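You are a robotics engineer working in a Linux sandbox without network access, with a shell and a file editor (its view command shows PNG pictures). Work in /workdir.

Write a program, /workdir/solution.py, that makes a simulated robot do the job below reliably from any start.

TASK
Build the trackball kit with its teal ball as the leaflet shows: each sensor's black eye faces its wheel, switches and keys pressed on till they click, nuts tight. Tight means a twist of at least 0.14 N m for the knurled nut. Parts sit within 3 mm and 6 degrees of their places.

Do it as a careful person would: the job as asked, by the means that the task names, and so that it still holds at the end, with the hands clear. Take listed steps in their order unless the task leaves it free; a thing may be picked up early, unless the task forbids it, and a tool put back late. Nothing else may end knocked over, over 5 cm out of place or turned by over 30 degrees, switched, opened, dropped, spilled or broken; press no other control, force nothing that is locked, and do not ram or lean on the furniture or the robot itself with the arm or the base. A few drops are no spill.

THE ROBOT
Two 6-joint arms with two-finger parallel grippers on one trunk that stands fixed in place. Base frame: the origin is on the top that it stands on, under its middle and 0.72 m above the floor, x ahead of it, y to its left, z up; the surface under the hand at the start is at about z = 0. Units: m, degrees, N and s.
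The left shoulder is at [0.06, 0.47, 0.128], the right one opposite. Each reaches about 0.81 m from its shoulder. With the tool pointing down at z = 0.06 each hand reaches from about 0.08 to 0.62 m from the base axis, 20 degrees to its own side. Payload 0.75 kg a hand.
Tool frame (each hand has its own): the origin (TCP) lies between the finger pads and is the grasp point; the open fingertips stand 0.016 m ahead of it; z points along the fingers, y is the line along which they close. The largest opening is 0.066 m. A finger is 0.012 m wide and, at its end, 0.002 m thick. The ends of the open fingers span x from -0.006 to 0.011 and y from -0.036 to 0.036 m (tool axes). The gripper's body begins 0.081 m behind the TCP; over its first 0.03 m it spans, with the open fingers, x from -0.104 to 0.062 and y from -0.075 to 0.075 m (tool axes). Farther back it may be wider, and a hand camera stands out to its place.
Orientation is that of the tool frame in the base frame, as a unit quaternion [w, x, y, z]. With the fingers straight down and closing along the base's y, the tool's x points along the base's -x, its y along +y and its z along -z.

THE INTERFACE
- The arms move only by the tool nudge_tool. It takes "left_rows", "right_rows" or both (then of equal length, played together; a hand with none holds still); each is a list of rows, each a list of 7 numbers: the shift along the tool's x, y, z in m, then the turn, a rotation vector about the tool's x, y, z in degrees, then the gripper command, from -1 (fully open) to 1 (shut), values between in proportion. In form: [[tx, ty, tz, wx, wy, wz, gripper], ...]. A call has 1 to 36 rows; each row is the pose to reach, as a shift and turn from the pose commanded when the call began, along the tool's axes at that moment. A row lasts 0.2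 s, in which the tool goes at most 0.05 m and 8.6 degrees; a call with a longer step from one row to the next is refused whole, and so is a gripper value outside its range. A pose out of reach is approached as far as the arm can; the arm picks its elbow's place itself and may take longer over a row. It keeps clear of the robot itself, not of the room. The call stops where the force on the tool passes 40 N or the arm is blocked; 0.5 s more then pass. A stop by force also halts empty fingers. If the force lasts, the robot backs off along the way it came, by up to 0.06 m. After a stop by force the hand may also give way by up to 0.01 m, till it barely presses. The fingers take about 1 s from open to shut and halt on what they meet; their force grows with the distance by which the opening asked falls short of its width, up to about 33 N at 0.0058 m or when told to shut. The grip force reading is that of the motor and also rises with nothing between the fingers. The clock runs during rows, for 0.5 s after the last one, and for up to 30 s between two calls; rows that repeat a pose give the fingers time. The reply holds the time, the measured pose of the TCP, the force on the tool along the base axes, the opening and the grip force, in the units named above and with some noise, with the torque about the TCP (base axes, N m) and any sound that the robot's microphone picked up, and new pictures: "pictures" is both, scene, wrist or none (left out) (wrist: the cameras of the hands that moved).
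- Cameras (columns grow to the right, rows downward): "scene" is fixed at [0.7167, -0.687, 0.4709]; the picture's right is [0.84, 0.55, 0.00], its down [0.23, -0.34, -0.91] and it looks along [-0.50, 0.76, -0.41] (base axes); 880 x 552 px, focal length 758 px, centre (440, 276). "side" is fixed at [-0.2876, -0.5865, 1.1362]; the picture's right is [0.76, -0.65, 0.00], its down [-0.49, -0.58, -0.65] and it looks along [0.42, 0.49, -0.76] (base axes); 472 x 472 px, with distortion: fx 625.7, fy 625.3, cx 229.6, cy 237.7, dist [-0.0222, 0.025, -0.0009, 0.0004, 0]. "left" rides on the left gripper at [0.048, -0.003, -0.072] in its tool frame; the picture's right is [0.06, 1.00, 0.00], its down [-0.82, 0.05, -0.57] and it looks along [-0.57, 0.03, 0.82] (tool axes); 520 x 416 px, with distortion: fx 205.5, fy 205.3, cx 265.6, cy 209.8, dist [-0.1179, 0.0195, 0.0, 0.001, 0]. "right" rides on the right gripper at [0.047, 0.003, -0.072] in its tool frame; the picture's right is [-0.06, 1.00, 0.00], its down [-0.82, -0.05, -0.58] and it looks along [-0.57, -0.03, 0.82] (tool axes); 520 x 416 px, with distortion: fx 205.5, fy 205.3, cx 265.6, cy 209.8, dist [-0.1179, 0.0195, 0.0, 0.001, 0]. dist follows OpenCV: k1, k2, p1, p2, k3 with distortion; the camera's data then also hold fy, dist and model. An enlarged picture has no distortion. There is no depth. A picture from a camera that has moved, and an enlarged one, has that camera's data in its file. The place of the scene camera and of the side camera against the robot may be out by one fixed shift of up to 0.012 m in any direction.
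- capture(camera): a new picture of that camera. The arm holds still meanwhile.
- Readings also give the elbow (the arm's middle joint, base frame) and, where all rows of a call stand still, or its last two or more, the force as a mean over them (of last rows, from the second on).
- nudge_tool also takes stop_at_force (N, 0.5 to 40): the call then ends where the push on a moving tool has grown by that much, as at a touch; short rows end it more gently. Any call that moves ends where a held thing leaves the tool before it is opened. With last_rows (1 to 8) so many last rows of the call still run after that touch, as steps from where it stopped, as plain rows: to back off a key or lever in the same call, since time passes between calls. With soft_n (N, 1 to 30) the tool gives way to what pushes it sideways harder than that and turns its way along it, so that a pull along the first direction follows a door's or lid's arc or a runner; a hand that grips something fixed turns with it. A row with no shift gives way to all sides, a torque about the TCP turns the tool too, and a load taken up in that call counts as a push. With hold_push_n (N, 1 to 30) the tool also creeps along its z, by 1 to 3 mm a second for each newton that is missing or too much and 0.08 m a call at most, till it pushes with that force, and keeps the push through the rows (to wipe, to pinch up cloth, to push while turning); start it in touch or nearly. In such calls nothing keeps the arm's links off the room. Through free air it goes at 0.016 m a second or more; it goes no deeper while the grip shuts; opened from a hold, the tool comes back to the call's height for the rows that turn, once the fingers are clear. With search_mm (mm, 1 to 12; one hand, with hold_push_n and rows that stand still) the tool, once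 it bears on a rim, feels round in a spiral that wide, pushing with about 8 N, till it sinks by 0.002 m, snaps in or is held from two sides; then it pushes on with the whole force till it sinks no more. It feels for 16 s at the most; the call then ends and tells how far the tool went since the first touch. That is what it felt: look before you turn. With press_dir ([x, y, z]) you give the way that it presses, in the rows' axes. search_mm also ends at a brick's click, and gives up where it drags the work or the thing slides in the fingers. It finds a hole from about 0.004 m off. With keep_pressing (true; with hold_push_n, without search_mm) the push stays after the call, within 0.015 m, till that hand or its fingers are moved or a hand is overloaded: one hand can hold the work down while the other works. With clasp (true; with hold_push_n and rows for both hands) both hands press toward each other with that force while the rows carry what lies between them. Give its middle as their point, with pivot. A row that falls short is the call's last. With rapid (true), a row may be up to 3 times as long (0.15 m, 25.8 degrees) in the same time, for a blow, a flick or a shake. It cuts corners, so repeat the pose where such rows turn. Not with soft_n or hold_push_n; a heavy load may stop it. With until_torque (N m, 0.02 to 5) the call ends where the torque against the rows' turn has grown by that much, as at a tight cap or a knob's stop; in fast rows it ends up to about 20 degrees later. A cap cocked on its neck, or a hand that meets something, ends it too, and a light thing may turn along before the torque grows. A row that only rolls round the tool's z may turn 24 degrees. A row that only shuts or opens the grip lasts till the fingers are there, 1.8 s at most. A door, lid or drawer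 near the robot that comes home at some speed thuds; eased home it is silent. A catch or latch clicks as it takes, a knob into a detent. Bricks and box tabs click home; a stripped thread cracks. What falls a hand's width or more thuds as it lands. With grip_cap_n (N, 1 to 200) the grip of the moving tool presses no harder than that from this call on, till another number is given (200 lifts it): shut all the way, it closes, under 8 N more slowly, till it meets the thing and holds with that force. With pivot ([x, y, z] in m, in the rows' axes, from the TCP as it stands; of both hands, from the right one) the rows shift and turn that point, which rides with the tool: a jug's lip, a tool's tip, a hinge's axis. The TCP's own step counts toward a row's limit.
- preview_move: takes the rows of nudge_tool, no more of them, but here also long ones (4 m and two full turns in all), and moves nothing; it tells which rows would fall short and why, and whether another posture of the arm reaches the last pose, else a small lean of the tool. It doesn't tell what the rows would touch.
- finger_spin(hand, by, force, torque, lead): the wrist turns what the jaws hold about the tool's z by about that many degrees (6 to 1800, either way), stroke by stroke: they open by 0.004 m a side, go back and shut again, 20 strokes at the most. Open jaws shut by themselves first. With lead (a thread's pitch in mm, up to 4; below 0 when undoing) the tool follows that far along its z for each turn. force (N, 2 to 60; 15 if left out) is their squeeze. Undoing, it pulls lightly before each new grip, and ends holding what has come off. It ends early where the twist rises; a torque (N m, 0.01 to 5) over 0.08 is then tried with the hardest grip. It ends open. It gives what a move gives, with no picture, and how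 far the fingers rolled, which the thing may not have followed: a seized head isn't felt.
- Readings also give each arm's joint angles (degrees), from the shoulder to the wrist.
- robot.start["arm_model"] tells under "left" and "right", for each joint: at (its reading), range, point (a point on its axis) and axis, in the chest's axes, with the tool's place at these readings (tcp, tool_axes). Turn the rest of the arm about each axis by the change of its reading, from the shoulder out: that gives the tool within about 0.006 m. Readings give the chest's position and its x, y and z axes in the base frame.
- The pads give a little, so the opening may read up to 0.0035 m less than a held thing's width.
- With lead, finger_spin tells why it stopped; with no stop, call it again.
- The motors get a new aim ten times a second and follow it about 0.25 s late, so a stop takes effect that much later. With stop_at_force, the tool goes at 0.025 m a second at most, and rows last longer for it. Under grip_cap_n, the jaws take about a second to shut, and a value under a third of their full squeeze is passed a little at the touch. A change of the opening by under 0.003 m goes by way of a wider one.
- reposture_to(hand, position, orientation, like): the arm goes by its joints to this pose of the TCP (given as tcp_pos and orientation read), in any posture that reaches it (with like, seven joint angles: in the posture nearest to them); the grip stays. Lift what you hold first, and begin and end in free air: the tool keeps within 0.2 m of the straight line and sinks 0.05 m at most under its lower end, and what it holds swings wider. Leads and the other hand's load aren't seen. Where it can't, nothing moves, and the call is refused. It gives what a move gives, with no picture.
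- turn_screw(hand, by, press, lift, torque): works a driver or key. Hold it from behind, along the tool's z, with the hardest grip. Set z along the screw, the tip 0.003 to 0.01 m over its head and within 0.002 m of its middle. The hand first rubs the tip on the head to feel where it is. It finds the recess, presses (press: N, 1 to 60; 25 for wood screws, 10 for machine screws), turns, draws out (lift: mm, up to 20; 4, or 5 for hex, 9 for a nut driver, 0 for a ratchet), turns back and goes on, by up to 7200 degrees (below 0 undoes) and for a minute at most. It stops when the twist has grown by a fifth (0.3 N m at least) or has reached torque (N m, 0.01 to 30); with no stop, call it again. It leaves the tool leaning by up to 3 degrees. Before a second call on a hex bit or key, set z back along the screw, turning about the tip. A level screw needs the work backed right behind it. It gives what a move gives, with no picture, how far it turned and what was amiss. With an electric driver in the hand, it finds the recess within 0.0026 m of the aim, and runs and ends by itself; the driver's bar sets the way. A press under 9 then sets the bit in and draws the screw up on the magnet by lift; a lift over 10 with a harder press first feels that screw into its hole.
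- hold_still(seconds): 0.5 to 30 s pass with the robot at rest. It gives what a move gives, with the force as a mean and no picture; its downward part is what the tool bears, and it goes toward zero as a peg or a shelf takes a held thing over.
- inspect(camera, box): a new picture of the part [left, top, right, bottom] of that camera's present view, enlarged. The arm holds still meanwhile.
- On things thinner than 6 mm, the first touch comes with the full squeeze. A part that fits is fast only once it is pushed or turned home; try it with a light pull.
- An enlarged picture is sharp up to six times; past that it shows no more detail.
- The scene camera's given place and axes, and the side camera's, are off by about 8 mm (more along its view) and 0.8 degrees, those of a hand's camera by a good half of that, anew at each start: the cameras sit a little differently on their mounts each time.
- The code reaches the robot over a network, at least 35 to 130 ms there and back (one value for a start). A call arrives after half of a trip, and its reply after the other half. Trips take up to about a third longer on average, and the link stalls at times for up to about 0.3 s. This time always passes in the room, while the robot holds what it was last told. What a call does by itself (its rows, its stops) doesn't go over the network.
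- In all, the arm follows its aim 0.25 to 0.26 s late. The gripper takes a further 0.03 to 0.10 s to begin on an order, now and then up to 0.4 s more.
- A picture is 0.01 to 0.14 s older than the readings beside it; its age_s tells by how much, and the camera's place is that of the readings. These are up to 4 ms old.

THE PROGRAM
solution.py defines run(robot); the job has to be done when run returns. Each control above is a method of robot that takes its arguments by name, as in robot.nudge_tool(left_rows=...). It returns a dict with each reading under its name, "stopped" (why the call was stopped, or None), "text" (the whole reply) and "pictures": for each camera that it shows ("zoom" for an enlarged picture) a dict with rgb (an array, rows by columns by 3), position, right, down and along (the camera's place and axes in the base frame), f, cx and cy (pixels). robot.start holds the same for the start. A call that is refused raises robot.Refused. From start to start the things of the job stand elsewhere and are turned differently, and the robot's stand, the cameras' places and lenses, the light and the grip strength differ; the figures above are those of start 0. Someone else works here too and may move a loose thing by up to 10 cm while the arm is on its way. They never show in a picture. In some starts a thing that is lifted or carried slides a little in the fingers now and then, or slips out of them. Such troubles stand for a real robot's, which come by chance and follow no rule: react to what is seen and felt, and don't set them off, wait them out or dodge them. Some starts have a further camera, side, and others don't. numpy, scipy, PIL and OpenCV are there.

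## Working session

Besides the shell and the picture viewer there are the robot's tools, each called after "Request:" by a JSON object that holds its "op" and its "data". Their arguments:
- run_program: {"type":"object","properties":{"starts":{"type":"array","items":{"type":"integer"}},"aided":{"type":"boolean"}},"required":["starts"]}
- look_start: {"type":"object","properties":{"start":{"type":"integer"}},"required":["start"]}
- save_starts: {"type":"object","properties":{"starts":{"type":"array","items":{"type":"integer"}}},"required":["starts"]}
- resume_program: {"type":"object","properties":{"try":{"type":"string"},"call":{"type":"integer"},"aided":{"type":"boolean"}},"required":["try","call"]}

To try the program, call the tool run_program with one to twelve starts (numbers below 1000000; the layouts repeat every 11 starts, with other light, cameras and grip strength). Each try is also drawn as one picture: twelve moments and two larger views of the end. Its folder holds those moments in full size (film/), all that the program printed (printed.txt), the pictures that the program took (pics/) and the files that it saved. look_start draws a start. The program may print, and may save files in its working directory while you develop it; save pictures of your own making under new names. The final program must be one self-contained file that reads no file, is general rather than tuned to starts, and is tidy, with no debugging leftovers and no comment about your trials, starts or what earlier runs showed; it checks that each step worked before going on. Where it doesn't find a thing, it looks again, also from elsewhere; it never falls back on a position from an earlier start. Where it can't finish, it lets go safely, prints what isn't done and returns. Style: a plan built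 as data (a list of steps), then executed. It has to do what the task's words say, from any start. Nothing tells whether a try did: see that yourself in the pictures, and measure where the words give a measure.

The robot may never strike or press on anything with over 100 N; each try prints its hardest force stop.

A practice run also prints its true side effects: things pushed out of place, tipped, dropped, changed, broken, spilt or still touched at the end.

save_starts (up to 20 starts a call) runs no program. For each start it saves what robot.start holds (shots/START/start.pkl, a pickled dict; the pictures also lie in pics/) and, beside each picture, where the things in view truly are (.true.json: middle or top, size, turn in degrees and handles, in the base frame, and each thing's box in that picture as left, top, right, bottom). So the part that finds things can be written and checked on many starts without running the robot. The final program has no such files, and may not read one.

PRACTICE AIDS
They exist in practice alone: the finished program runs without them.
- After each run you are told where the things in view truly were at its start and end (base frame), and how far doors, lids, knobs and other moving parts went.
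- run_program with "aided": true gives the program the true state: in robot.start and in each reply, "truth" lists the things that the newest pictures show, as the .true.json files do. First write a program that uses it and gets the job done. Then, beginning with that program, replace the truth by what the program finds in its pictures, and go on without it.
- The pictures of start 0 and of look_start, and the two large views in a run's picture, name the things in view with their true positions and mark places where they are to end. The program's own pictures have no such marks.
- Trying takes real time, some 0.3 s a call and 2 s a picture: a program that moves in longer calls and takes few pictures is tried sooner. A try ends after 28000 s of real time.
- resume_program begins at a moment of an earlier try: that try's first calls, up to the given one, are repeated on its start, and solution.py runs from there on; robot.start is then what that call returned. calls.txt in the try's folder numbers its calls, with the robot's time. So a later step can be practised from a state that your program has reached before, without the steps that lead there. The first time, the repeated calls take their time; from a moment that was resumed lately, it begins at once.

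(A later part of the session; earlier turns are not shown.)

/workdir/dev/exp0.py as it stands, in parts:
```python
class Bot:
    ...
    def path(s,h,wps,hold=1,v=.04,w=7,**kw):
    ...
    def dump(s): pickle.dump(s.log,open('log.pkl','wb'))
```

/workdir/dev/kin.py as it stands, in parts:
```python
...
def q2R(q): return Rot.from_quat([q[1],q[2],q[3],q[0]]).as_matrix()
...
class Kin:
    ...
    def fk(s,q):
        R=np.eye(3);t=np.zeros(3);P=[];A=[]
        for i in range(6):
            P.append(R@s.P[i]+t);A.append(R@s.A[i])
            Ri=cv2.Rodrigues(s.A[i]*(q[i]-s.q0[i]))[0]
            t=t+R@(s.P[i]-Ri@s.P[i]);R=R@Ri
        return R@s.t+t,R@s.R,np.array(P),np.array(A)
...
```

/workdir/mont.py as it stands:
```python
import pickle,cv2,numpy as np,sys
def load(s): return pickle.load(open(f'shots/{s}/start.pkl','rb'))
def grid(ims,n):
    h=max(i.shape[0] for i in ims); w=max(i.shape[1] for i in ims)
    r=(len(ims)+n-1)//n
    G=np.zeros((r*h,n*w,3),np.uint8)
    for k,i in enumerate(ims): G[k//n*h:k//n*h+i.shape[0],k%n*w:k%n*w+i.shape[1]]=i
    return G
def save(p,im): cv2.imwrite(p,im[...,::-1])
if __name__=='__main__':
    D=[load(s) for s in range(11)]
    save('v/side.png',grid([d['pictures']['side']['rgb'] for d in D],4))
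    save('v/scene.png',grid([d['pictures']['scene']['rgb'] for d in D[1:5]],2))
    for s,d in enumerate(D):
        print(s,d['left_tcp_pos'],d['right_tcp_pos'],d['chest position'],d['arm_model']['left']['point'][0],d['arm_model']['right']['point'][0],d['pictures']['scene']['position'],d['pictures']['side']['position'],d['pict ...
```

```bash
cd /workdir; mkdir -p src; cat > src/a_geometry.py <<'E'
import itertools
from dataclasses import dataclass, field

import cv2
import numpy as np
from scipy.spatial import ConvexHull
from scipy.spatial.transform import Rotation


# ---------------------------------------------------------------- rigid motions

def rotation(vector):
    return cv2.Rodrigues(np.asarray(vector, float))[0]


def rotvec(matrix):
    return Rotation.from_matrix(matrix[:3, :3]).as_rotvec()


def frame(turn=None, origin=(0, 0, 0)):
    pose = np.eye(4)
    if turn is not None:
        pose[:3, :3] = turn[:3, :3]
    pose[:3, 3] = origin
    return pose


def shift(x=0.0, y=0.0, z=0.0):
    return frame(origin=(x, y, z))


def spin(x=0.0, y=0.0, z=0.0):
    """A turn given as a rotation vector in degrees."""
    return frame(rotation(np.radians([x, y, z])))


def inverse(pose):
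    return frame(pose[:3, :3].T, -pose[:3, :3].T @ pose[:3, 3])


def carry(pose, points):
    return np.asarray(points, float) @ pose[:3, :3].T + pose[:3, 3]


def displaced(pose, twist):
    """The pose shifted by twist[:3] and turned about its own origin by twist[3:]."""
    return frame(rotation(twist[3:]) @ pose[:3, :3], pose[:3, 3] + twist[:3])


def twist_between(start, end):
    return np.r_[end[:3, 3] - start[:3, 3], rotvec(end[:3, :3] @ start[:3, :3].T)]


def unit(vectors):
    vectors = np.asarray(vectors, float)
    return vectors / np.maximum(np.linalg.norm(vectors, axis=-1, keepdims=True), 1e-12)


def length(vector):
    return float(np.linalg.norm(vector))


def heading(pose):
    return float(np.degrees(np.arctan2(pose[1, 0], pose[0, 0])))


def spread(x, y, z, about_x, about_y, about_z):
    """Standard deviations of a pose, from millimetres and degrees."""
    return np.r_[x, y, z, np.radians([about_x, about_y, about_z])]


# ---------------------------------------------------------------- solid shapes

class Shape:
    """Convex solids, which hide and collide, and edges, which show in pictures.

    An edge is a row of its two ends and the normals of its two faces, a flag
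    for rounded surfaces (these show only as an outline) and a weight.
    """

    def __init__(self, edges=(), solids=()):
        self.edges = np.array(edges, float).reshape(-1, 14)
        self.solids = list(solids)

    def __add__(self, other):
        return Shape(np.vstack([self.edges, other.edges]), self.solids + other.solids)

    def at(self, pose):
        turn, edges = pose[:3, :3], self.edges
        moved = np.hstack([carry(pose, edges[:, 0:3]), carry(pose, edges[:, 3:6]),
                           edges[:, 6:9] @ turn.T, edges[:, 9:12] @ turn.T, edges[:, 12:]])
        solids = []
        for corners, normals, limits, paint in self.solids:
            turned = normals @ turn.T
            solids.append((carry(pose, corners), turned, limits + turned @ pose[:3, 3], paint))
        return Shape(moved, solids)

    def only_solids(self):
        return Shape((), self.solids)

    def only_edges(self):
        return Shape(self.edges)

    def corners(self):
        return np.vstack([solid[0] for solid in self.solids])

    def first_hit(self, eye, rays):
        """For unit rays from the eye: the distance to the nearest solid, and its index."""
        nearest, which = np.full(len(rays), np.inf), np.full(len(rays), -1)
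        for index, (corners, normals, limits, _) in enumerate(self.solids):
            middle = corners.mean(0)
            towards = middle - eye
            radius2 = ((corners - middle) ** 2).sum(1).max()
            near = np.flatnonzero(towards @ towards - (rays @ towards) ** 2 < radius2)
            if not len(near):
                continue
            slope = rays[near] @ normals.T
            slope[np.abs(slope) < 1e-9] = 1e-9
            reach = (limits - 0.03 - normals @ eye) / slope
            enter = np.where(slope < 0, reach, 0).max(1)
            leave = np.where(slope > 0, reach, np.inf).min(1)
            hit = (enter < leave) & (enter < nearest[near])
            nearest[near[hit]], which[near[hit]] = enter[hit], index
        return nearest, which


def join(shapes):
    return sum(shapes, Shape())


def rectangle(width, depth, radius=0.0):
    signs = ((1, 1), (-1, 1), (-1, -1), (1, -1))
    arc = np.linspace(0, np.pi / 2, 5) if radius else [0.0]
    return np.array([[sx * (width / 2 - radius) + radius * np.cos(a + k * np.pi / 2),
                      sy * (depth / 2 - radius) + radius * np.sin(a + k * np.pi / 2)]
                     for k, (sx, sy) in enumerate(signs) for a in arc])


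def circle(radius, sides=24):
    angles = np.arange(sides) * 2 * np.pi / sides
    return radius * (1 + (np.pi / sides) ** 2 / 3) * np.c_[np.cos(angles), np.sin(angles)]


def prism(outline, bottom, top, paint, upper=None, weights=(0.4, 1.0, 1.0)):
    """A convex outline drawn up along z; weights are for foot, side and top edges."""
    count = len(outline)
    low = np.c_[outline, np.full(count, bottom)]
    high = np.c_[outline if upper is None else upper, np.full(count, top)]
    after = (np.arange(count) + 1) % count
    sides = unit(np.cross(low[after] - low, high - low))
    up, edges = np.array([0.0, 0.0, 1.0]), []
    for i, j in enumerate(after):
        rounded = count > 8
        edges += [[*low[i], *low[j], *sides[i], *-up, 0, weights[0]],
                  [*low[j], *high[j], *sides[i], *sides[j], rounded, weights[1]],
                  [*high[i], *high[j], *sides[i], *up, 0, weights[2]]]
    limits = np.r_[(sides * low).sum(1), top, -bottom]
    solid = (np.vstack([low, high]), np.vstack([sides, up, -up]), limits, paint)
    return Shape([edge for edge in edges if edge[13] > 0], [solid])


def box(width, depth, bottom, top, paint, **options):
    return prism(rectangle(width, depth), bottom, top, paint, **options)


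def rod(radius, bottom, top, paint, **options):
    return prism(circle(radius), bottom, top, paint, **options)


def rim(outline, height, weight=1.0, facing=1):
    """The edge of an opening in a level face."""
    points = np.c_[outline, np.full(len(outline), height)]
    return Shape([[*a, *b, 0, 0, facing, 0, 0, facing, 0, weight]
                  for a, b in zip(points, np.roll(points, -1, 0))])


def hoop(inner, outer, bottom, top, paint, sides=16):
    """The solids of a ring, without edges."""
    a, b = circle(inner, sides), circle(outer, sides)
    return join(prism(np.array([a[i - 1], b[i - 1], b[i], a[i]]), bottom, top, paint).only_solids()
                for i in range(sides))
E
cat > src/c_vision.py <<'E'
# ---------------------------------------------------------------- fitting shapes to pictures

class View:
    """An undistorted picture; camera is its pose in the frame that shapes are fitted in."""

    def __init__(self, picture, camera):
        self.rgb = picture["rgb"]
        self.focal = picture["f"]
        self.centre = np.array([picture["cx"], picture["cy"]]) - 0.5
        self.size = np.array(self.rgb.shape[1::-1])
        self.camera = camera
        logs = np.log(cv2.GaussianBlur(self.rgb.astype(np.float32), (0, 0), 0.8) + 25)
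        self.tones = logs @ np.float32([[0.33, 1.0, 0.5], [0.34, -1.0, 0.5], [0.33, 0.0, -1.0]])
        self.cache = {}

    def placed(self, camera):
        other = object.__new__(View)
        other.__dict__.update(self.__dict__, camera=camera)
        return other

    @property
    def eye(self):
        return self.camera[:3, 3]

    def project(self, points):
        local = carry(inverse(self.camera), points)
        return local[..., :2] / np.maximum(local[..., 2:], 1.0) * self.focal + self.centre

    def rays(self, pixels):
        flat = (np.asarray(pixels, float) - self.centre) / self.focal
        return unit(np.concatenate([flat, np.ones_like(flat[..., :1])], -1)) @ self.camera[:3, :3].T

    def on_level(self, pixels, height):
        rays = self.rays(pixels)
        return self.eye + rays * (height - self.eye[2]) / np.minimum(rays[..., 2:], -0.02)

    def shows(self, pixels, margin=3):
        return ((pixels > margin) & (pixels < self.size - 1 - margin)).all(-1)


def pick_pixels(image, pixels):
    grid = np.float32(pixels).reshape(len(pixels), -1, 2)
    values = cv2.remap(image, grid, None, cv2.INTER_LINEAR, borderMode=cv2.BORDER_REPLICATE)
    return values.reshape(pixels.shape[:-1] + image.shape[2:])


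def edge_samples(view, shape, blockers, most=900):
    """Points on the edges in sight: place, pixel, normal in the picture and weight."""
    edges = shape.edges
    towards = unit(view.eye - (edges[:, 0:3] + edges[:, 3:6]) / 2)
    front1, front2 = (towards * edges[:, 6:9]).sum(1), (towards * edges[:, 9:12]).sum(1)
    outline = (front1 > 0) != (front2 > 0)
    crease = (np.minimum(front1, front2) > 0.06) & (edges[:, 12] == 0)
    edges = edges[outline | crease]
    spans = np.linalg.norm(view.project(edges[:, 0:3]) - view.project(edges[:, 3:6]), axis=1)
    ends = np.cumsum(np.minimum(spans, 1500))
    if not len(ends):
        return np.zeros((0, 3)), np.zeros((0, 2)), np.zeros((0, 2)), np.zeros(0)
    marks = np.arange(0.7, ends[-1], np.clip(ends[-1] / most, 1.5, 4.0))
    index = np.searchsorted(ends, marks)
    part = ((ends[index] - marks) / np.minimum(spans, 1500)[index])[:, None]
    edges = edges[index]
    points = edges[:, 0:3] * part + edges[:, 3:6] * (1 - part)
    keep = np.flatnonzero(view.shows(view.project(points)))
    distance = np.linalg.norm(points[keep] - view.eye, axis=1)
    nearest, _ = (shape + blockers).first_hit(view.eye, unit(points[keep] - view.eye))
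    keep = keep[nearest > distance - 0.5]
    keep = keep[::len(keep) // (2 * most) + 1]
    points, edges = points[keep], edges[keep]
    pixels = view.project(points)
    along = unit(view.project(points + 0.1 * unit(edges[:, 3:6] - edges[:, 0:3])) - pixels)
    return points, pixels, along[:, ::-1] * [1, -1], edges[:, 13]


def edge_profiles(view, pixels, normals, reach):
    """Along each normal: where the picture has a sharp edge lying the right way, and how clear."""
    steps = np.arange(-reach - 2, reach + 3)
    line = pixels[:, None] + normals[:, None] * steps[None, :, None]
    aside = normals[:, None, ::-1] * [1, -1]
    left, right = pick_pixels(view.tones, line + aside), pick_pixels(view.tones, line - aside)
    middle = (left + right) / 2
    across = np.linalg.norm(middle[:, 2:] - middle[:, :-2], axis=2)
    along = np.linalg.norm(left - right, axis=2)[:, 2:-2]
    before, here, after = across[:, :-2], across[:, 1:-1], across[:, 2:]
    peak = (here > before) & (here >= after)
    clear = here ** 2 / (here ** 2 + EDGE_CONTRAST ** 2 + (2.5 * along) ** 2)
    between = 0.5 * (after - before) / np.maximum(2 * here - before - after, 1e-6)
    return steps[2:-2] + np.where(peak, between, 0), np.where(peak, clear, 0), here


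def match_edges(places, clear, contrast, expected, sigma):
    """The likely offset of each sample's edge near the expected one, and the trust in it."""
    near = clear * np.exp(-0.5 * ((places - expected[:, None]) / sigma) ** 2)
    favour = near * np.sqrt(contrast) + 1e-12
    return (favour * places).sum(1) / favour.sum(1), near.max(1)


def pixel_rates(view, points, normals, origin):
    """How each sample moves along its normal with a twist of the shape about origin."""
    local = carry(inverse(view.camera), points)
    depth = local[:, 2:]
    rate = np.c_[normals, -(normals * local[:, :2]).sum(1, keepdims=True) / depth]
    rate = view.focal / depth * rate @ view.camera[:3, :3].T
    return np.c_[rate, np.cross(points - origin, rate)]


EDGE_CONTRAST = 0.06


@dataclass
class Fit:
    pose: np.ndarray
    quality: float = 0.0
    samples: int = 0
    information: np.ndarray = field(default_factory=lambda: np.zeros((6, 6)))


def refine(views, shape, pose, deviation, blockers=Shape(), prior=None, blurs=(6, 3, 1.6, 1.1)):
    """Draw the shape's edges onto those in the pictures, keeping near the prior pose."""
    prior = pose if prior is None else prior
    stiffness = np.diag(deviation ** -2.0)
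    fit = Fit(pose)
    for sigma in blurs:
        placed, rows = shape.at(pose), []
        for view in views:
            points, pixels, normals, weights = edge_samples(view, placed, blockers)
            if len(points) > 8:
                rows.append((pixel_rates(view, points, normals, pose[:3, 3]), weights,
                             *edge_profiles(view, pixels, normals, int(3 * sigma + 3))))
        if not rows:
            return Fit(pose)
        rates, weights, places, clear, contrast = (np.concatenate(part) for part in zip(*rows))
        worth = weights * min(1.0, 60 / len(weights)) / max(0.8, sigma / 2) ** 2
        offset, step = twist_between(prior, pose), np.zeros(6)
        for _ in range(8):
            found, trust = match_edges(places, clear, contrast, rates @ step, sigma)
            weighted = rates.T * (worth * trust)
            information = weighted @ rates
            step = np.linalg.solve(information + stiffness, weighted @ found - stiffness @ offset)
        pose = displaced(pose, step)
        _, trust = match_edges(places, clear, contrast, rates @ step, max(sigma, 1.6))
        fit = Fit(pose, float(trust @ weights / weights.sum()), len(weights), information)
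    return fit


def edge_maps(view, cell):
    """Coarse maps of edge clearness, one for each of eight directions."""
    if ("edges", cell) not in view.cache:
        if "clear" not in view.cache:
            gx = cv2.Sobel(view.tones, cv2.CV_32F, 1, 0, scale=0.25)
            gy = cv2.Sobel(view.tones, cv2.CV_32F, 0, 1, scale=0.25)
            xx, xy, yy = (gx * gx).sum(2), (gx * gy).sum(2), (gy * gy).sum(2)
            view.cache["clear"] = []
            for angle in np.arange(8) * np.pi / 8:
                c, s = np.float32(np.cos(angle)), np.float32(np.sin(angle))
                across = c * c * xx + 2 * c * s * xy + s * s * yy
                rest = 4 * (xx + yy - across) + (1.5 * EDGE_CONTRAST) ** 2
                view.cache["clear"].append(across / (across + rest))
        window = np.ones((cell | 1, cell | 1), np.uint8)
        maps = [cv2.GaussianBlur(cv2.dilate(clear, window)[::cell, ::cell], (0, 0), 0.7)
                for clear in view.cache["clear"]]
        view.cache["edges", cell] = np.array(maps) - 0.5 * np.mean(maps, axis=0)
    return view.cache["edges", cell]


def slide(view, shape, pose, reach, blockers=Shape(), cell=4, level=True):
    """Shift the shape across the picture, by up to reach pixels, to where its edges match best."""
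    points, pixels, normals, weights = edge_samples(view, shape.at(pose), blockers, most=200)
    if len(points) < 10:
        return -1.0, pose
    span = int(reach / cell) + 1
    maps = np.pad(edge_maps(view, cell), ((0, 0), (span, span + 1), (span, span + 1)))
    direction = np.round(np.arctan2(normals[:, 1], normals[:, 0]) * 8 / np.pi).astype(int) % 8
    score = np.zeros((2 * span + 1, 2 * span + 1), np.float32)
    for (u, v), k, weight in zip(np.round(pixels / cell).astype(int), direction, weights):
        score += np.float32(weight) * maps[k, v:v + 2 * span + 1, u:u + 2 * span + 1]
    row, column = np.unravel_index(score.argmax(), score.shape)
    middle = points.mean(0)
    target = view.project(middle) + cell * np.array([column - span, row - span])
    if level:
        moved = view.on_level(target, middle[2])
    else:
        moved = view.eye + view.rays(target) * length(middle - view.eye)
    return float(score.max() / weights.sum()), shift(*(moved - middle)) @ pose
E
cat > dev/lib.py <<'E'
import sys,glob,pickle,os
sys.path.insert(0,'/workdir')
for _f in sorted(glob.glob('/workdir/src/*.py')): exec(compile(open(_f).read(),_f,'exec'))
from mont import grid,save,load
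np.set_printoptions(suppress=True,linewidth=200,precision=2)
def campose(p):
    R=np.array([p['right'],p['down'],p['along']]).T;u,_,v=np.linalg.svd(R)
    return frame(u@v,np.array(p['position'])*1e3)
def draw(view,shape,blockers=Shape(),im=None,col=(255,0,255),s=1):
    im=cv2.resize(view.rgb,None,fx=s,fy=s,interpolation=cv2.INTER_CUBIC) if im is None else im
    for u in edge_samples(view,shape,blockers,most=3000)[1]:
        x,y=np.round((u+.5)*s-.5).astype(int);im[y,x]=col
    return im
def bundle(make,P,items,free,dev,rounds=(4,3,2,1.5,1.1,1.1),sig=2.0,verbose=True):
    """items: list of [views,pose,blockers,prior]"""
    P=dict(P);P0=dict(P)
    for sg in rounds:
        S=make(P);n=len(free);H=np.eye(n)/sig**2;g=np.array([(P0[k]-P[k])/sig**2 for k in free])
        D=[(make({**P,k:P[k]+.01}).edges[:,:6]-S.edges[:,:6])/.01 for k in free];D=np.array(D)
        qs=[]
        for it in items:
            f=refine(it[0],S,it[1],dev,it[2],prior=it[3],blurs=(sg*1.5,sg));it[1]=f.pose;qs.append(f.quality)
            Sp=S.at(f.pose);W=Sp.edges[:,13].copy();Sp.edges[:,13]=np.arange(len(W))
            A=[];B=[];w=[];r=[]
            for v in it[0]:
                pts,pix,nor,idx=edge_samples(v,Sp,it[2],most=2000);idx=idx.astype(int)
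                if len(pts)<9: continue
                e=Sp.edges[idx];t=(np.linalg.norm(pts-e[:,:3],axis=1)/np.linalg.norm(e[:,3:6]-e[:,:3],axis=1))[None,:,None]
                d=(D[:,idx,:3]*(1-t)+D[:,idx,3:]*t)@f.pose[:3,:3].T
                J=pixel_rates(v,pts,nor,f.pose[:3,3]);fo,tr=match_edges(*edge_profiles(v,pix,nor,int(3*sg+3)),np.zeros(len(pts)),sg)
                A.append(J);B.append((d*J[None,:,:3]).sum(2).T);w.append(tr*W[idx]*.1);r.append(fo)
            if not A: continue
            A,B,w,r=map(np.concatenate,(A,B,w,r));St=np.diag(dev**-2.)
            Haa=np.linalg.inv(A.T*w@A+St);Hab=A.T*w@B
            H+=B.T*w@B-Hab.T@Haa@Hab;g+=B.T*w@r-Hab.T@Haa@(A.T*w@r-St@twist_between(it[3],f.pose))
        d=np.linalg.solve(H,g)
        for k,x in zip(free,d): P[k]+=x
        if verbose: print(sg,'q',np.round(np.mean(qs),3),np.round(min(qs),2),'step',np.round(abs(d).max(),2))
    sd=np.sqrt(np.diag(np.linalg.inv(H)))
    print({k:round(float(v),2) for k,v in P.items()});print('loose',{k:round(float(s),2) for k,s in zip(free,sd) if s>.15})
    return P
E
cat > dev/fitbase.py <<'E'
from lib import *
def fork(P):
    w=P['fw']/2;n=P['fn'];t=P['ft'];z0=P['h'];z1=P['fz'];zc=P['fzc'];zb=P['fzb'];v=P['fv']
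    s=box(t,2*w,z0,zb,'blue',weights=(.3,1,0))
    for a in (0,180):
        s=s+(box(t,w-n,zb,zc,'blue',weights=(0,.7,0)).at(shift(0,(w+n)/2))+prism(rectangle(t,w-n)+[0,(w+n)/2],zc,z1,'blue',upper=rectangle(t,w-v)+[0,(w+v)/2],weights=(0,1,1))).at(spin(z=a))
    return s
def slot(P): return box(P['st'],P['sw'],P['h'],P['sz'],'blue')+rim(rectangle(P['sit'],P['siw']),P['sz']+.001,.0001)
def make(P):
    s=prism(rectangle(P['W'],P['y1']-P['y0'],P['r']),0,P['h'],'dark',weights=(.3,.3,1)).at(shift(0,(P['y0']+P['y1'])/2))
    row=join(fork(P).at(shift(x,P['off'])) for x in (-P['f1'],P['f1'],P['f3']))+slot(P).at(shift(P['sx'],P['off']))
    s=s+row
    s=s+(join(fork(P).at(shift(x,-P['off'])) for x in (-P['f1'],P['f1'],P['f3']))+slot(P).at(shift(P['sx'],-P['off']))).at(spin(z=-90))
    s=s+join(fork(P).at(shift(x,-P['ioff'])) for x in (-P['f1'],P['f1'])).at(spin(z=45))
    for g in (-1,1):
        s=s+box(P['pw'],P['pd'],P['h'],P['pz'],'blue').at(shift(g*P['px'],P['py']))
        s=s+(rod(P['gr'],P['h'],P['pz'],'blue')+rod(P['gr2'],P['pz'],P['gz'],'blue',weights=(0,.5,0))).at(shift(g*P['gx'],P['py']))
        s=s+(rod(P['cr'],P['h'],P['cz'],'steel',weights=(.2,.5,1))+rod(P['cr2'],P['cz'],P['cz2'],'steel',weights=(0,1,.5))).at(shift(g*P['cx'],0))
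        s=s+rod(P['nr'],P['h'],P['nz'],'steel',weights=(0,.5,0)).at(shift(g*P['nx'],P['ny']))
    return s
P=dict(W=150,y0=-148.5,y1=48.5,r=12,h=12,fw=11.5,fn=2.3,ft=2.6,fz=38,fzc=34.5,fzb=30,fv=3.9,off=23,ioff=23.5,f1=9,f3=22.7,sx=40,st=8.8,sw=23.8,sz=28,sit=6.5,siw=21.5,pw=15,pd=22.5,pz=18,px=27,py=-73.5,gr=4.5,gr2=2,gz=25,gx=47,cr=7,cz=47,cr2=2.5,cz2=70,cx=54.5,nr=2.5,nz=20,nx=39,ny=-118)
if __name__=='__main__':
    items=[]
    for run,c in (('009_start5',(295,-15)),('009_start10',(311,-20))):
        L=pickle.load(open(f'runs/{run}/log.pkl','rb'))
        for i in range(0,40,5):
            vs=[View(l['pic'],campose(l['pic'])) for l in L[i+1:i+5]]
            T=shift(c[0]+50,c[1])@spin(z=-90);S=make(P);dev=spread(30,30,10,3,3,5)
            best=None
            for v in vs[:2]:
              for a in (-3,0,3):
                sc,T1=slide(v,S,T@spin(z=a),90,cell=6)
                f=refine(vs,S,T1,dev,prior=T,blurs=(10,6,4,2.5,1.6))
                if best is None or f.quality>best.quality: best=f
            print(i,round(best.quality,2),twist_between(T,best.pose)*[1,1,1,57,57,57])
            items.append([vs,best.pose,Shape(),T])
    P=bundle(make,P,items,[k for k in P if k not in('W','sit','siw')],dev,rounds=(5,4,4,3,3,2,2,1.5,1.5,1.1,1.1,1.1))
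    pickle.dump((P,[it[1] for it in items]),open('dev/base.pkl','wb'))
    for it in items: print(twist_between(it[3],it[1])*[1,1,1,57,57,57])
    save('v/a.png',grid([draw(items[i][0][j],make(P).at(items[i][1]),s=1.5) for i,j in ((0,0),(2,1),(4,1),(12,2))],2))
E
time python dev/fitbase.py
```

```text
0 0.4 [ 6.35  2.08  4.28 -1.8  -4.71 -3.54]
5 0.48 [ 3.04 -0.66  7.34 -1.08 -4.81 -3.17]
10 0.35 [-2.6   0.41  4.03 -0.44 -6.2  -3.75]
15 0.35 [-6.24 -7.81  5.11 -1.8  -4.33 -3.43]
20 0.42 [ -2.46 -10.61   5.36  -2.5   -4.34  -3.2 ]
25 0.36 [ 0.3   0.19  1.75 -1.58 -4.2  -3.47]
30 0.35 [10.26 -5.79  2.71 -2.25 -5.75 -2.83]
35 0.32 [  8.51 -12.5    3.55  -4.62  -5.56  -3.77]
0 0.48 [ 5.41 -6.54  0.18  0.08 -2.71  6.54]
5 0.45 [ 3.93  1.46  0.34 -2.3  -3.88  6.35]
10 0.36 [ 5.6   4.82 -1.4   0.14 -3.5   6.62]
15 0.34 [ 1.31  5.52 -0.58 -1.22 -4.42  5.73]
20 0.41 [-0.68  0.53  0.41 -2.05 -4.12  6.19]
25 0.37 [-0.75 -5.94 -1.88 -3.11 -2.5   5.69]
30 0.41 [ 0.17 -6.77  0.24 -0.74 -2.39  6.67]
35 0.38 [-3.08 -1.77  1.14 -0.87 -2.72  6.61]
5 q 0.593 0.55 step 2.15
4 q 0.671 0.6 step 1.65
4 q 0.72 0.65 step 0.84
3 q 0.712 0.64 step 0.41
3 q 0.718 0.64 step 0.39
2 q 0.694 0.61 step 0.48
2 q 0.707 0.62 step 0.18
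1.5 q 0.693 0.61 step 0.38
1.5 q 0.696 0.61 step 0.28
1.1 q 0.698 0.61 step 0.25
1.1 q 0.699 0.61 step 0.11
1.1 q 0.7 0.61 step 0.04
{'W': 150.0, 'y0': -145.11, 'y1': 51.61, 'r': 13.36, 'h': 13.66, 'fw': 11.98, 'fn': 2.44, 'ft': 2.98, 'fz': 38.04, 'fzc': 36.45, 'fzb': 30.0, 'fv': 6.08, 'off': 24.64, 'ioff': 24.69, 'f1': 9.86, 'f3': 23.63, 'sx': 42.22, 'st': 9.92, 'sw': 25.03, 'sz': 27.1, 'sit': 6.5, 'siw': 21.5, 'pw': 16.13, 'pd': 24.16, 'pz': 18.77, 'px': 28.18, 'py': -76.45, 'gr': 4.94, 'gr2': 2.01, 'gz': 25.0, 'gx': 50.3, 'cr': 6.89, 'cz': 45.79, 'cr2': 2.44, 'cz2': 68.18, 'cx': 57.37, 'nr': 0.82, 'nz': 20.0, 'nx': 39.77, 'ny': -119.63}
loose {'h': 0.44, 'fz': 0.44, 'fzc': 0.46, 'fzb': 2.0, 'sz': 0.44, 'pz': 0.44, 'gz': 2.0, 'cz': 0.44, 'cz2': 0.47, 'nr': 0.17, 'nz': 2.0, 'nx': 0.22, 'ny': 0.29}
[ 7.86  2.07 -2.83 -1.47 -2.07 -3.49]
[ 8.66 -1.04  0.57 -1.01 -2.29 -3.1 ]
[-1.87  1.96 -1.1  -1.72 -1.54 -3.22]
[-7.35 -7.12 -1.01 -2.47 -1.68 -3.22]
[ -5.56 -11.22  -2.24  -2.62  -1.96  -3.31]
[-0.21  3.74 -4.09 -2.02 -1.29 -2.99]
[ 9.88 -7.17 -1.92 -1.56 -2.6  -3.34]
[  7.64 -12.34  -0.12  -1.75  -2.79  -3.21]
[ 7.64 -8.62 -8.19 -2.08 -1.19  5.98]
[ 8.58  1.26 -6.05 -1.75 -1.29  6.33]
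[ 7.54  4.42 -6.78 -2.31 -1.46  6.22]
[ 0.44  6.38 -6.4  -2.21 -1.73  6.17]
[-3.75  0.37 -7.48 -2.07 -1.64  6.09]
[  0.05  -0.06 -10.12  -2.53  -1.13   6.41]
[  1.61 -10.39  -7.6   -1.78  -1.11   6.05]
[-1.43 -5.7  -6.75 -1.53 -1.31  6.14]
real	0m34.454s
user	0m48.002s
sys	0m0.488s
```

View /workdir/v/a.png

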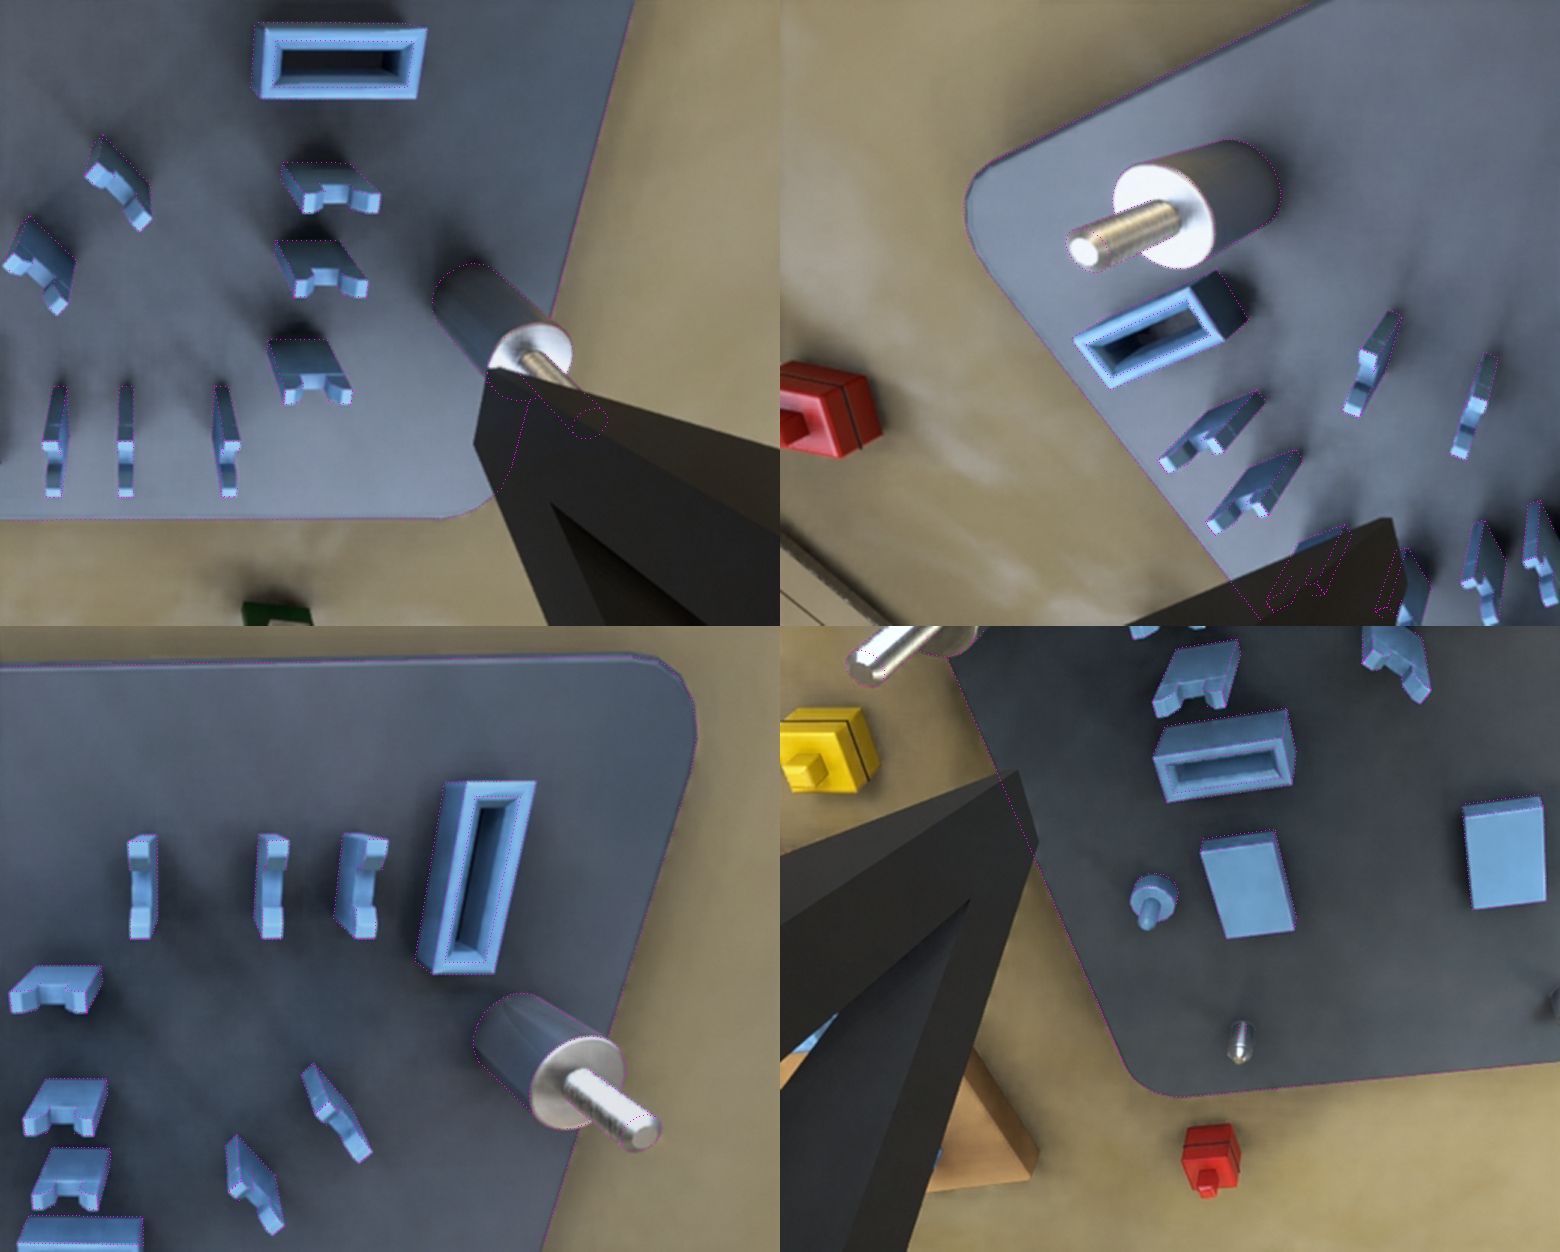

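```bash
cd /workdir; cat > dev/cal0.py <<'E'
from lib import *
from kin import Kin,J,q2R
from scipy.optimize import least_squares
P,Ts=pickle.load(open('dev/base.pkl','rb'))
for n,(run,s) in enumerate((('009_start5',5),('009_start10',10))):
    L=pickle.load(open(f'runs/{run}/log.pkl','rb'));K=Kin(load(s),'right');obs=[]
    for i in range(8):
        l=L[5*i+2];C=campose(l['pic']);r=l['r'];q=np.radians(r['right_joint angles'])[J]
        Tt=frame(q2R(r['right_orientation']),np.array(r['right_tcp_pos'])*1e3)
        X=inverse(C)@Ts[8*n+i];X[:3,3]/=1.006
        _,_,Pj,A=K.fk(q);obs.append((C,X,Pj*1e3,A))
        if n==0: print(np.degrees(q),(inverse(Tt)@campose(L[5*i]['pic']))[:3,3],np.degrees(rotvec(inverse(Tt)@C)))
    def res(x):
        B=shift(*x[12:15])@spin(z=x[15]);r=[]
        for C,X,Pj,A in obs:
            W=np.eye(4)
            for j in range(6): W=W@shift(*Pj[j])@spin(*(A[j]*x[j]))@shift(*-Pj[j])
            r+=list(twist_between(B,W@C@shift(*x[6:9])@spin(*x[9:12])@X)*[1,1,1,57,57,57]/[.5,.5,.5,.15,.15,.15])
        return np.r_[r,x[:6]/3,x[6:9]/3,x[9:12]/.3,(x[12:14]-[[341.5,-15],[357.5,-20]][n])/1,(x[14]-2)/1]
    o=least_squares(res,np.r_[np.zeros(12),345,-15,0,-90]);print(o.x);print(o.fun[:48].reshape(8,6)*[.5,.5,.5,.15,.15,.15])
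E
python dev/cal0.py; python - <<'E'
from mont import *
L=pickle.load(open('runs/010_start2/log.pkl','rb'))
Z=[l for l in L if l['tag']=='fingers']
g=lambda a:np.uint8(255*(a/255.)**.5)
save('v/a.png',grid([g(Z[i]['pic']['rgb']) for i in (0,4,8,1,5,9)],3))
print([l['r']['left_gripper_width'] for l in Z])
E
```

```text
[58.6 39.  55.   0.1 86.7 58.2] [ 47.61   2.87 -71.75] [-26.8  -28.48  90.33]
[66.7 30.6 71.4 -0.2 78.6 66.6] [ 48.19   2.78 -71.53] [-26.87 -28.54  90.3 ]
[62.9 32.9 65.9 -0.1 81.1 -7.3] [ 47.86   3.14 -71.98] [-26.92 -28.52  90.19]
[ 62.9  33.   65.8  -0.1  81.1 -77.1] [ 47.34   3.45 -71.84] [-26.84 -28.6   90.3 ]
[  60.    36.3   60.2   -0.2   83.4 -119.8] [ 46.8    2.87 -71.62] [-26.9  -28.62  90.25]
[ 55.4  27.7  76.1   0.   76.8 -15.1] [ 47.79   3.31 -71.54] [-26.87 -28.57  90.25]
[ 59.5  36.6  59.5   0.   83.9 119.2] [ 47.64   2.34 -71.88] [-26.75 -28.51  90.32]
[ 62.6  34.4  65.   -0.2  81.3 152.5] [ 47.39   2.2  -71.91] [-26.77 -28.58  90.21]
[ -0.96  -0.6    0.2    2.82  -0.17  -4.17  -4.77  -5.33  -2.81  -0.06  -0.52  -0.37 341.7  -14.65   2.07 -90.45]
[[ 0.25  0.2  -0.   -0.04 -0.06 -0.02]
 [ 0.14  0.   -0.37  0.07 -0.06 -0.01]
 [ 0.13 -0.09  0.22 -0.05 -0.03  0.  ]
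 [ 0.03 -0.23  0.06 -0.11  0.07 -0.01]
 [-0.26  0.07 -0.19 -0.03  0.12  0.02]
 [-0.08 -0.03  0.06 -0.08 -0.04 -0.01]
 [-0.17  0.14  0.19  0.09 -0.04  0.03]
 [ 0.    0.03  0.04  0.09  0.02 -0.01]]
[ -0.53  -1.     0.22   2.28  -0.3    5.16   2.87  -4.95  -4.32  -0.3    0.05   0.07 357.75 -19.61   1.92 -89.81]
[[-0.01 -0.16  0.09  0.02 -0.14  0.01]
 [ 0.29 -0.1  -0.19  0.11 -0.07  0.01]
 [ 0.06 -0.06 -0.02 -0.04 -0.04  0.03]
 [ 0.06 -0.06  0.   -0.06  0.05 -0.  ]
 [-0.17  0.13  0.07 -0.05  0.1   0.02]
 [-0.24  0.12 -0.31 -0.15 -0.03  0.02]
 [ 0.1   0.1   0.35  0.05  0.09 -0.03]
 [-0.04  0.15 -0.02  0.13  0.07 -0.06]]
[0.0659, 0.0659, 0.043, 0.043, 0.0231, 0.0231, 0.01, 0.01, 0.0001, 0.0001]
```

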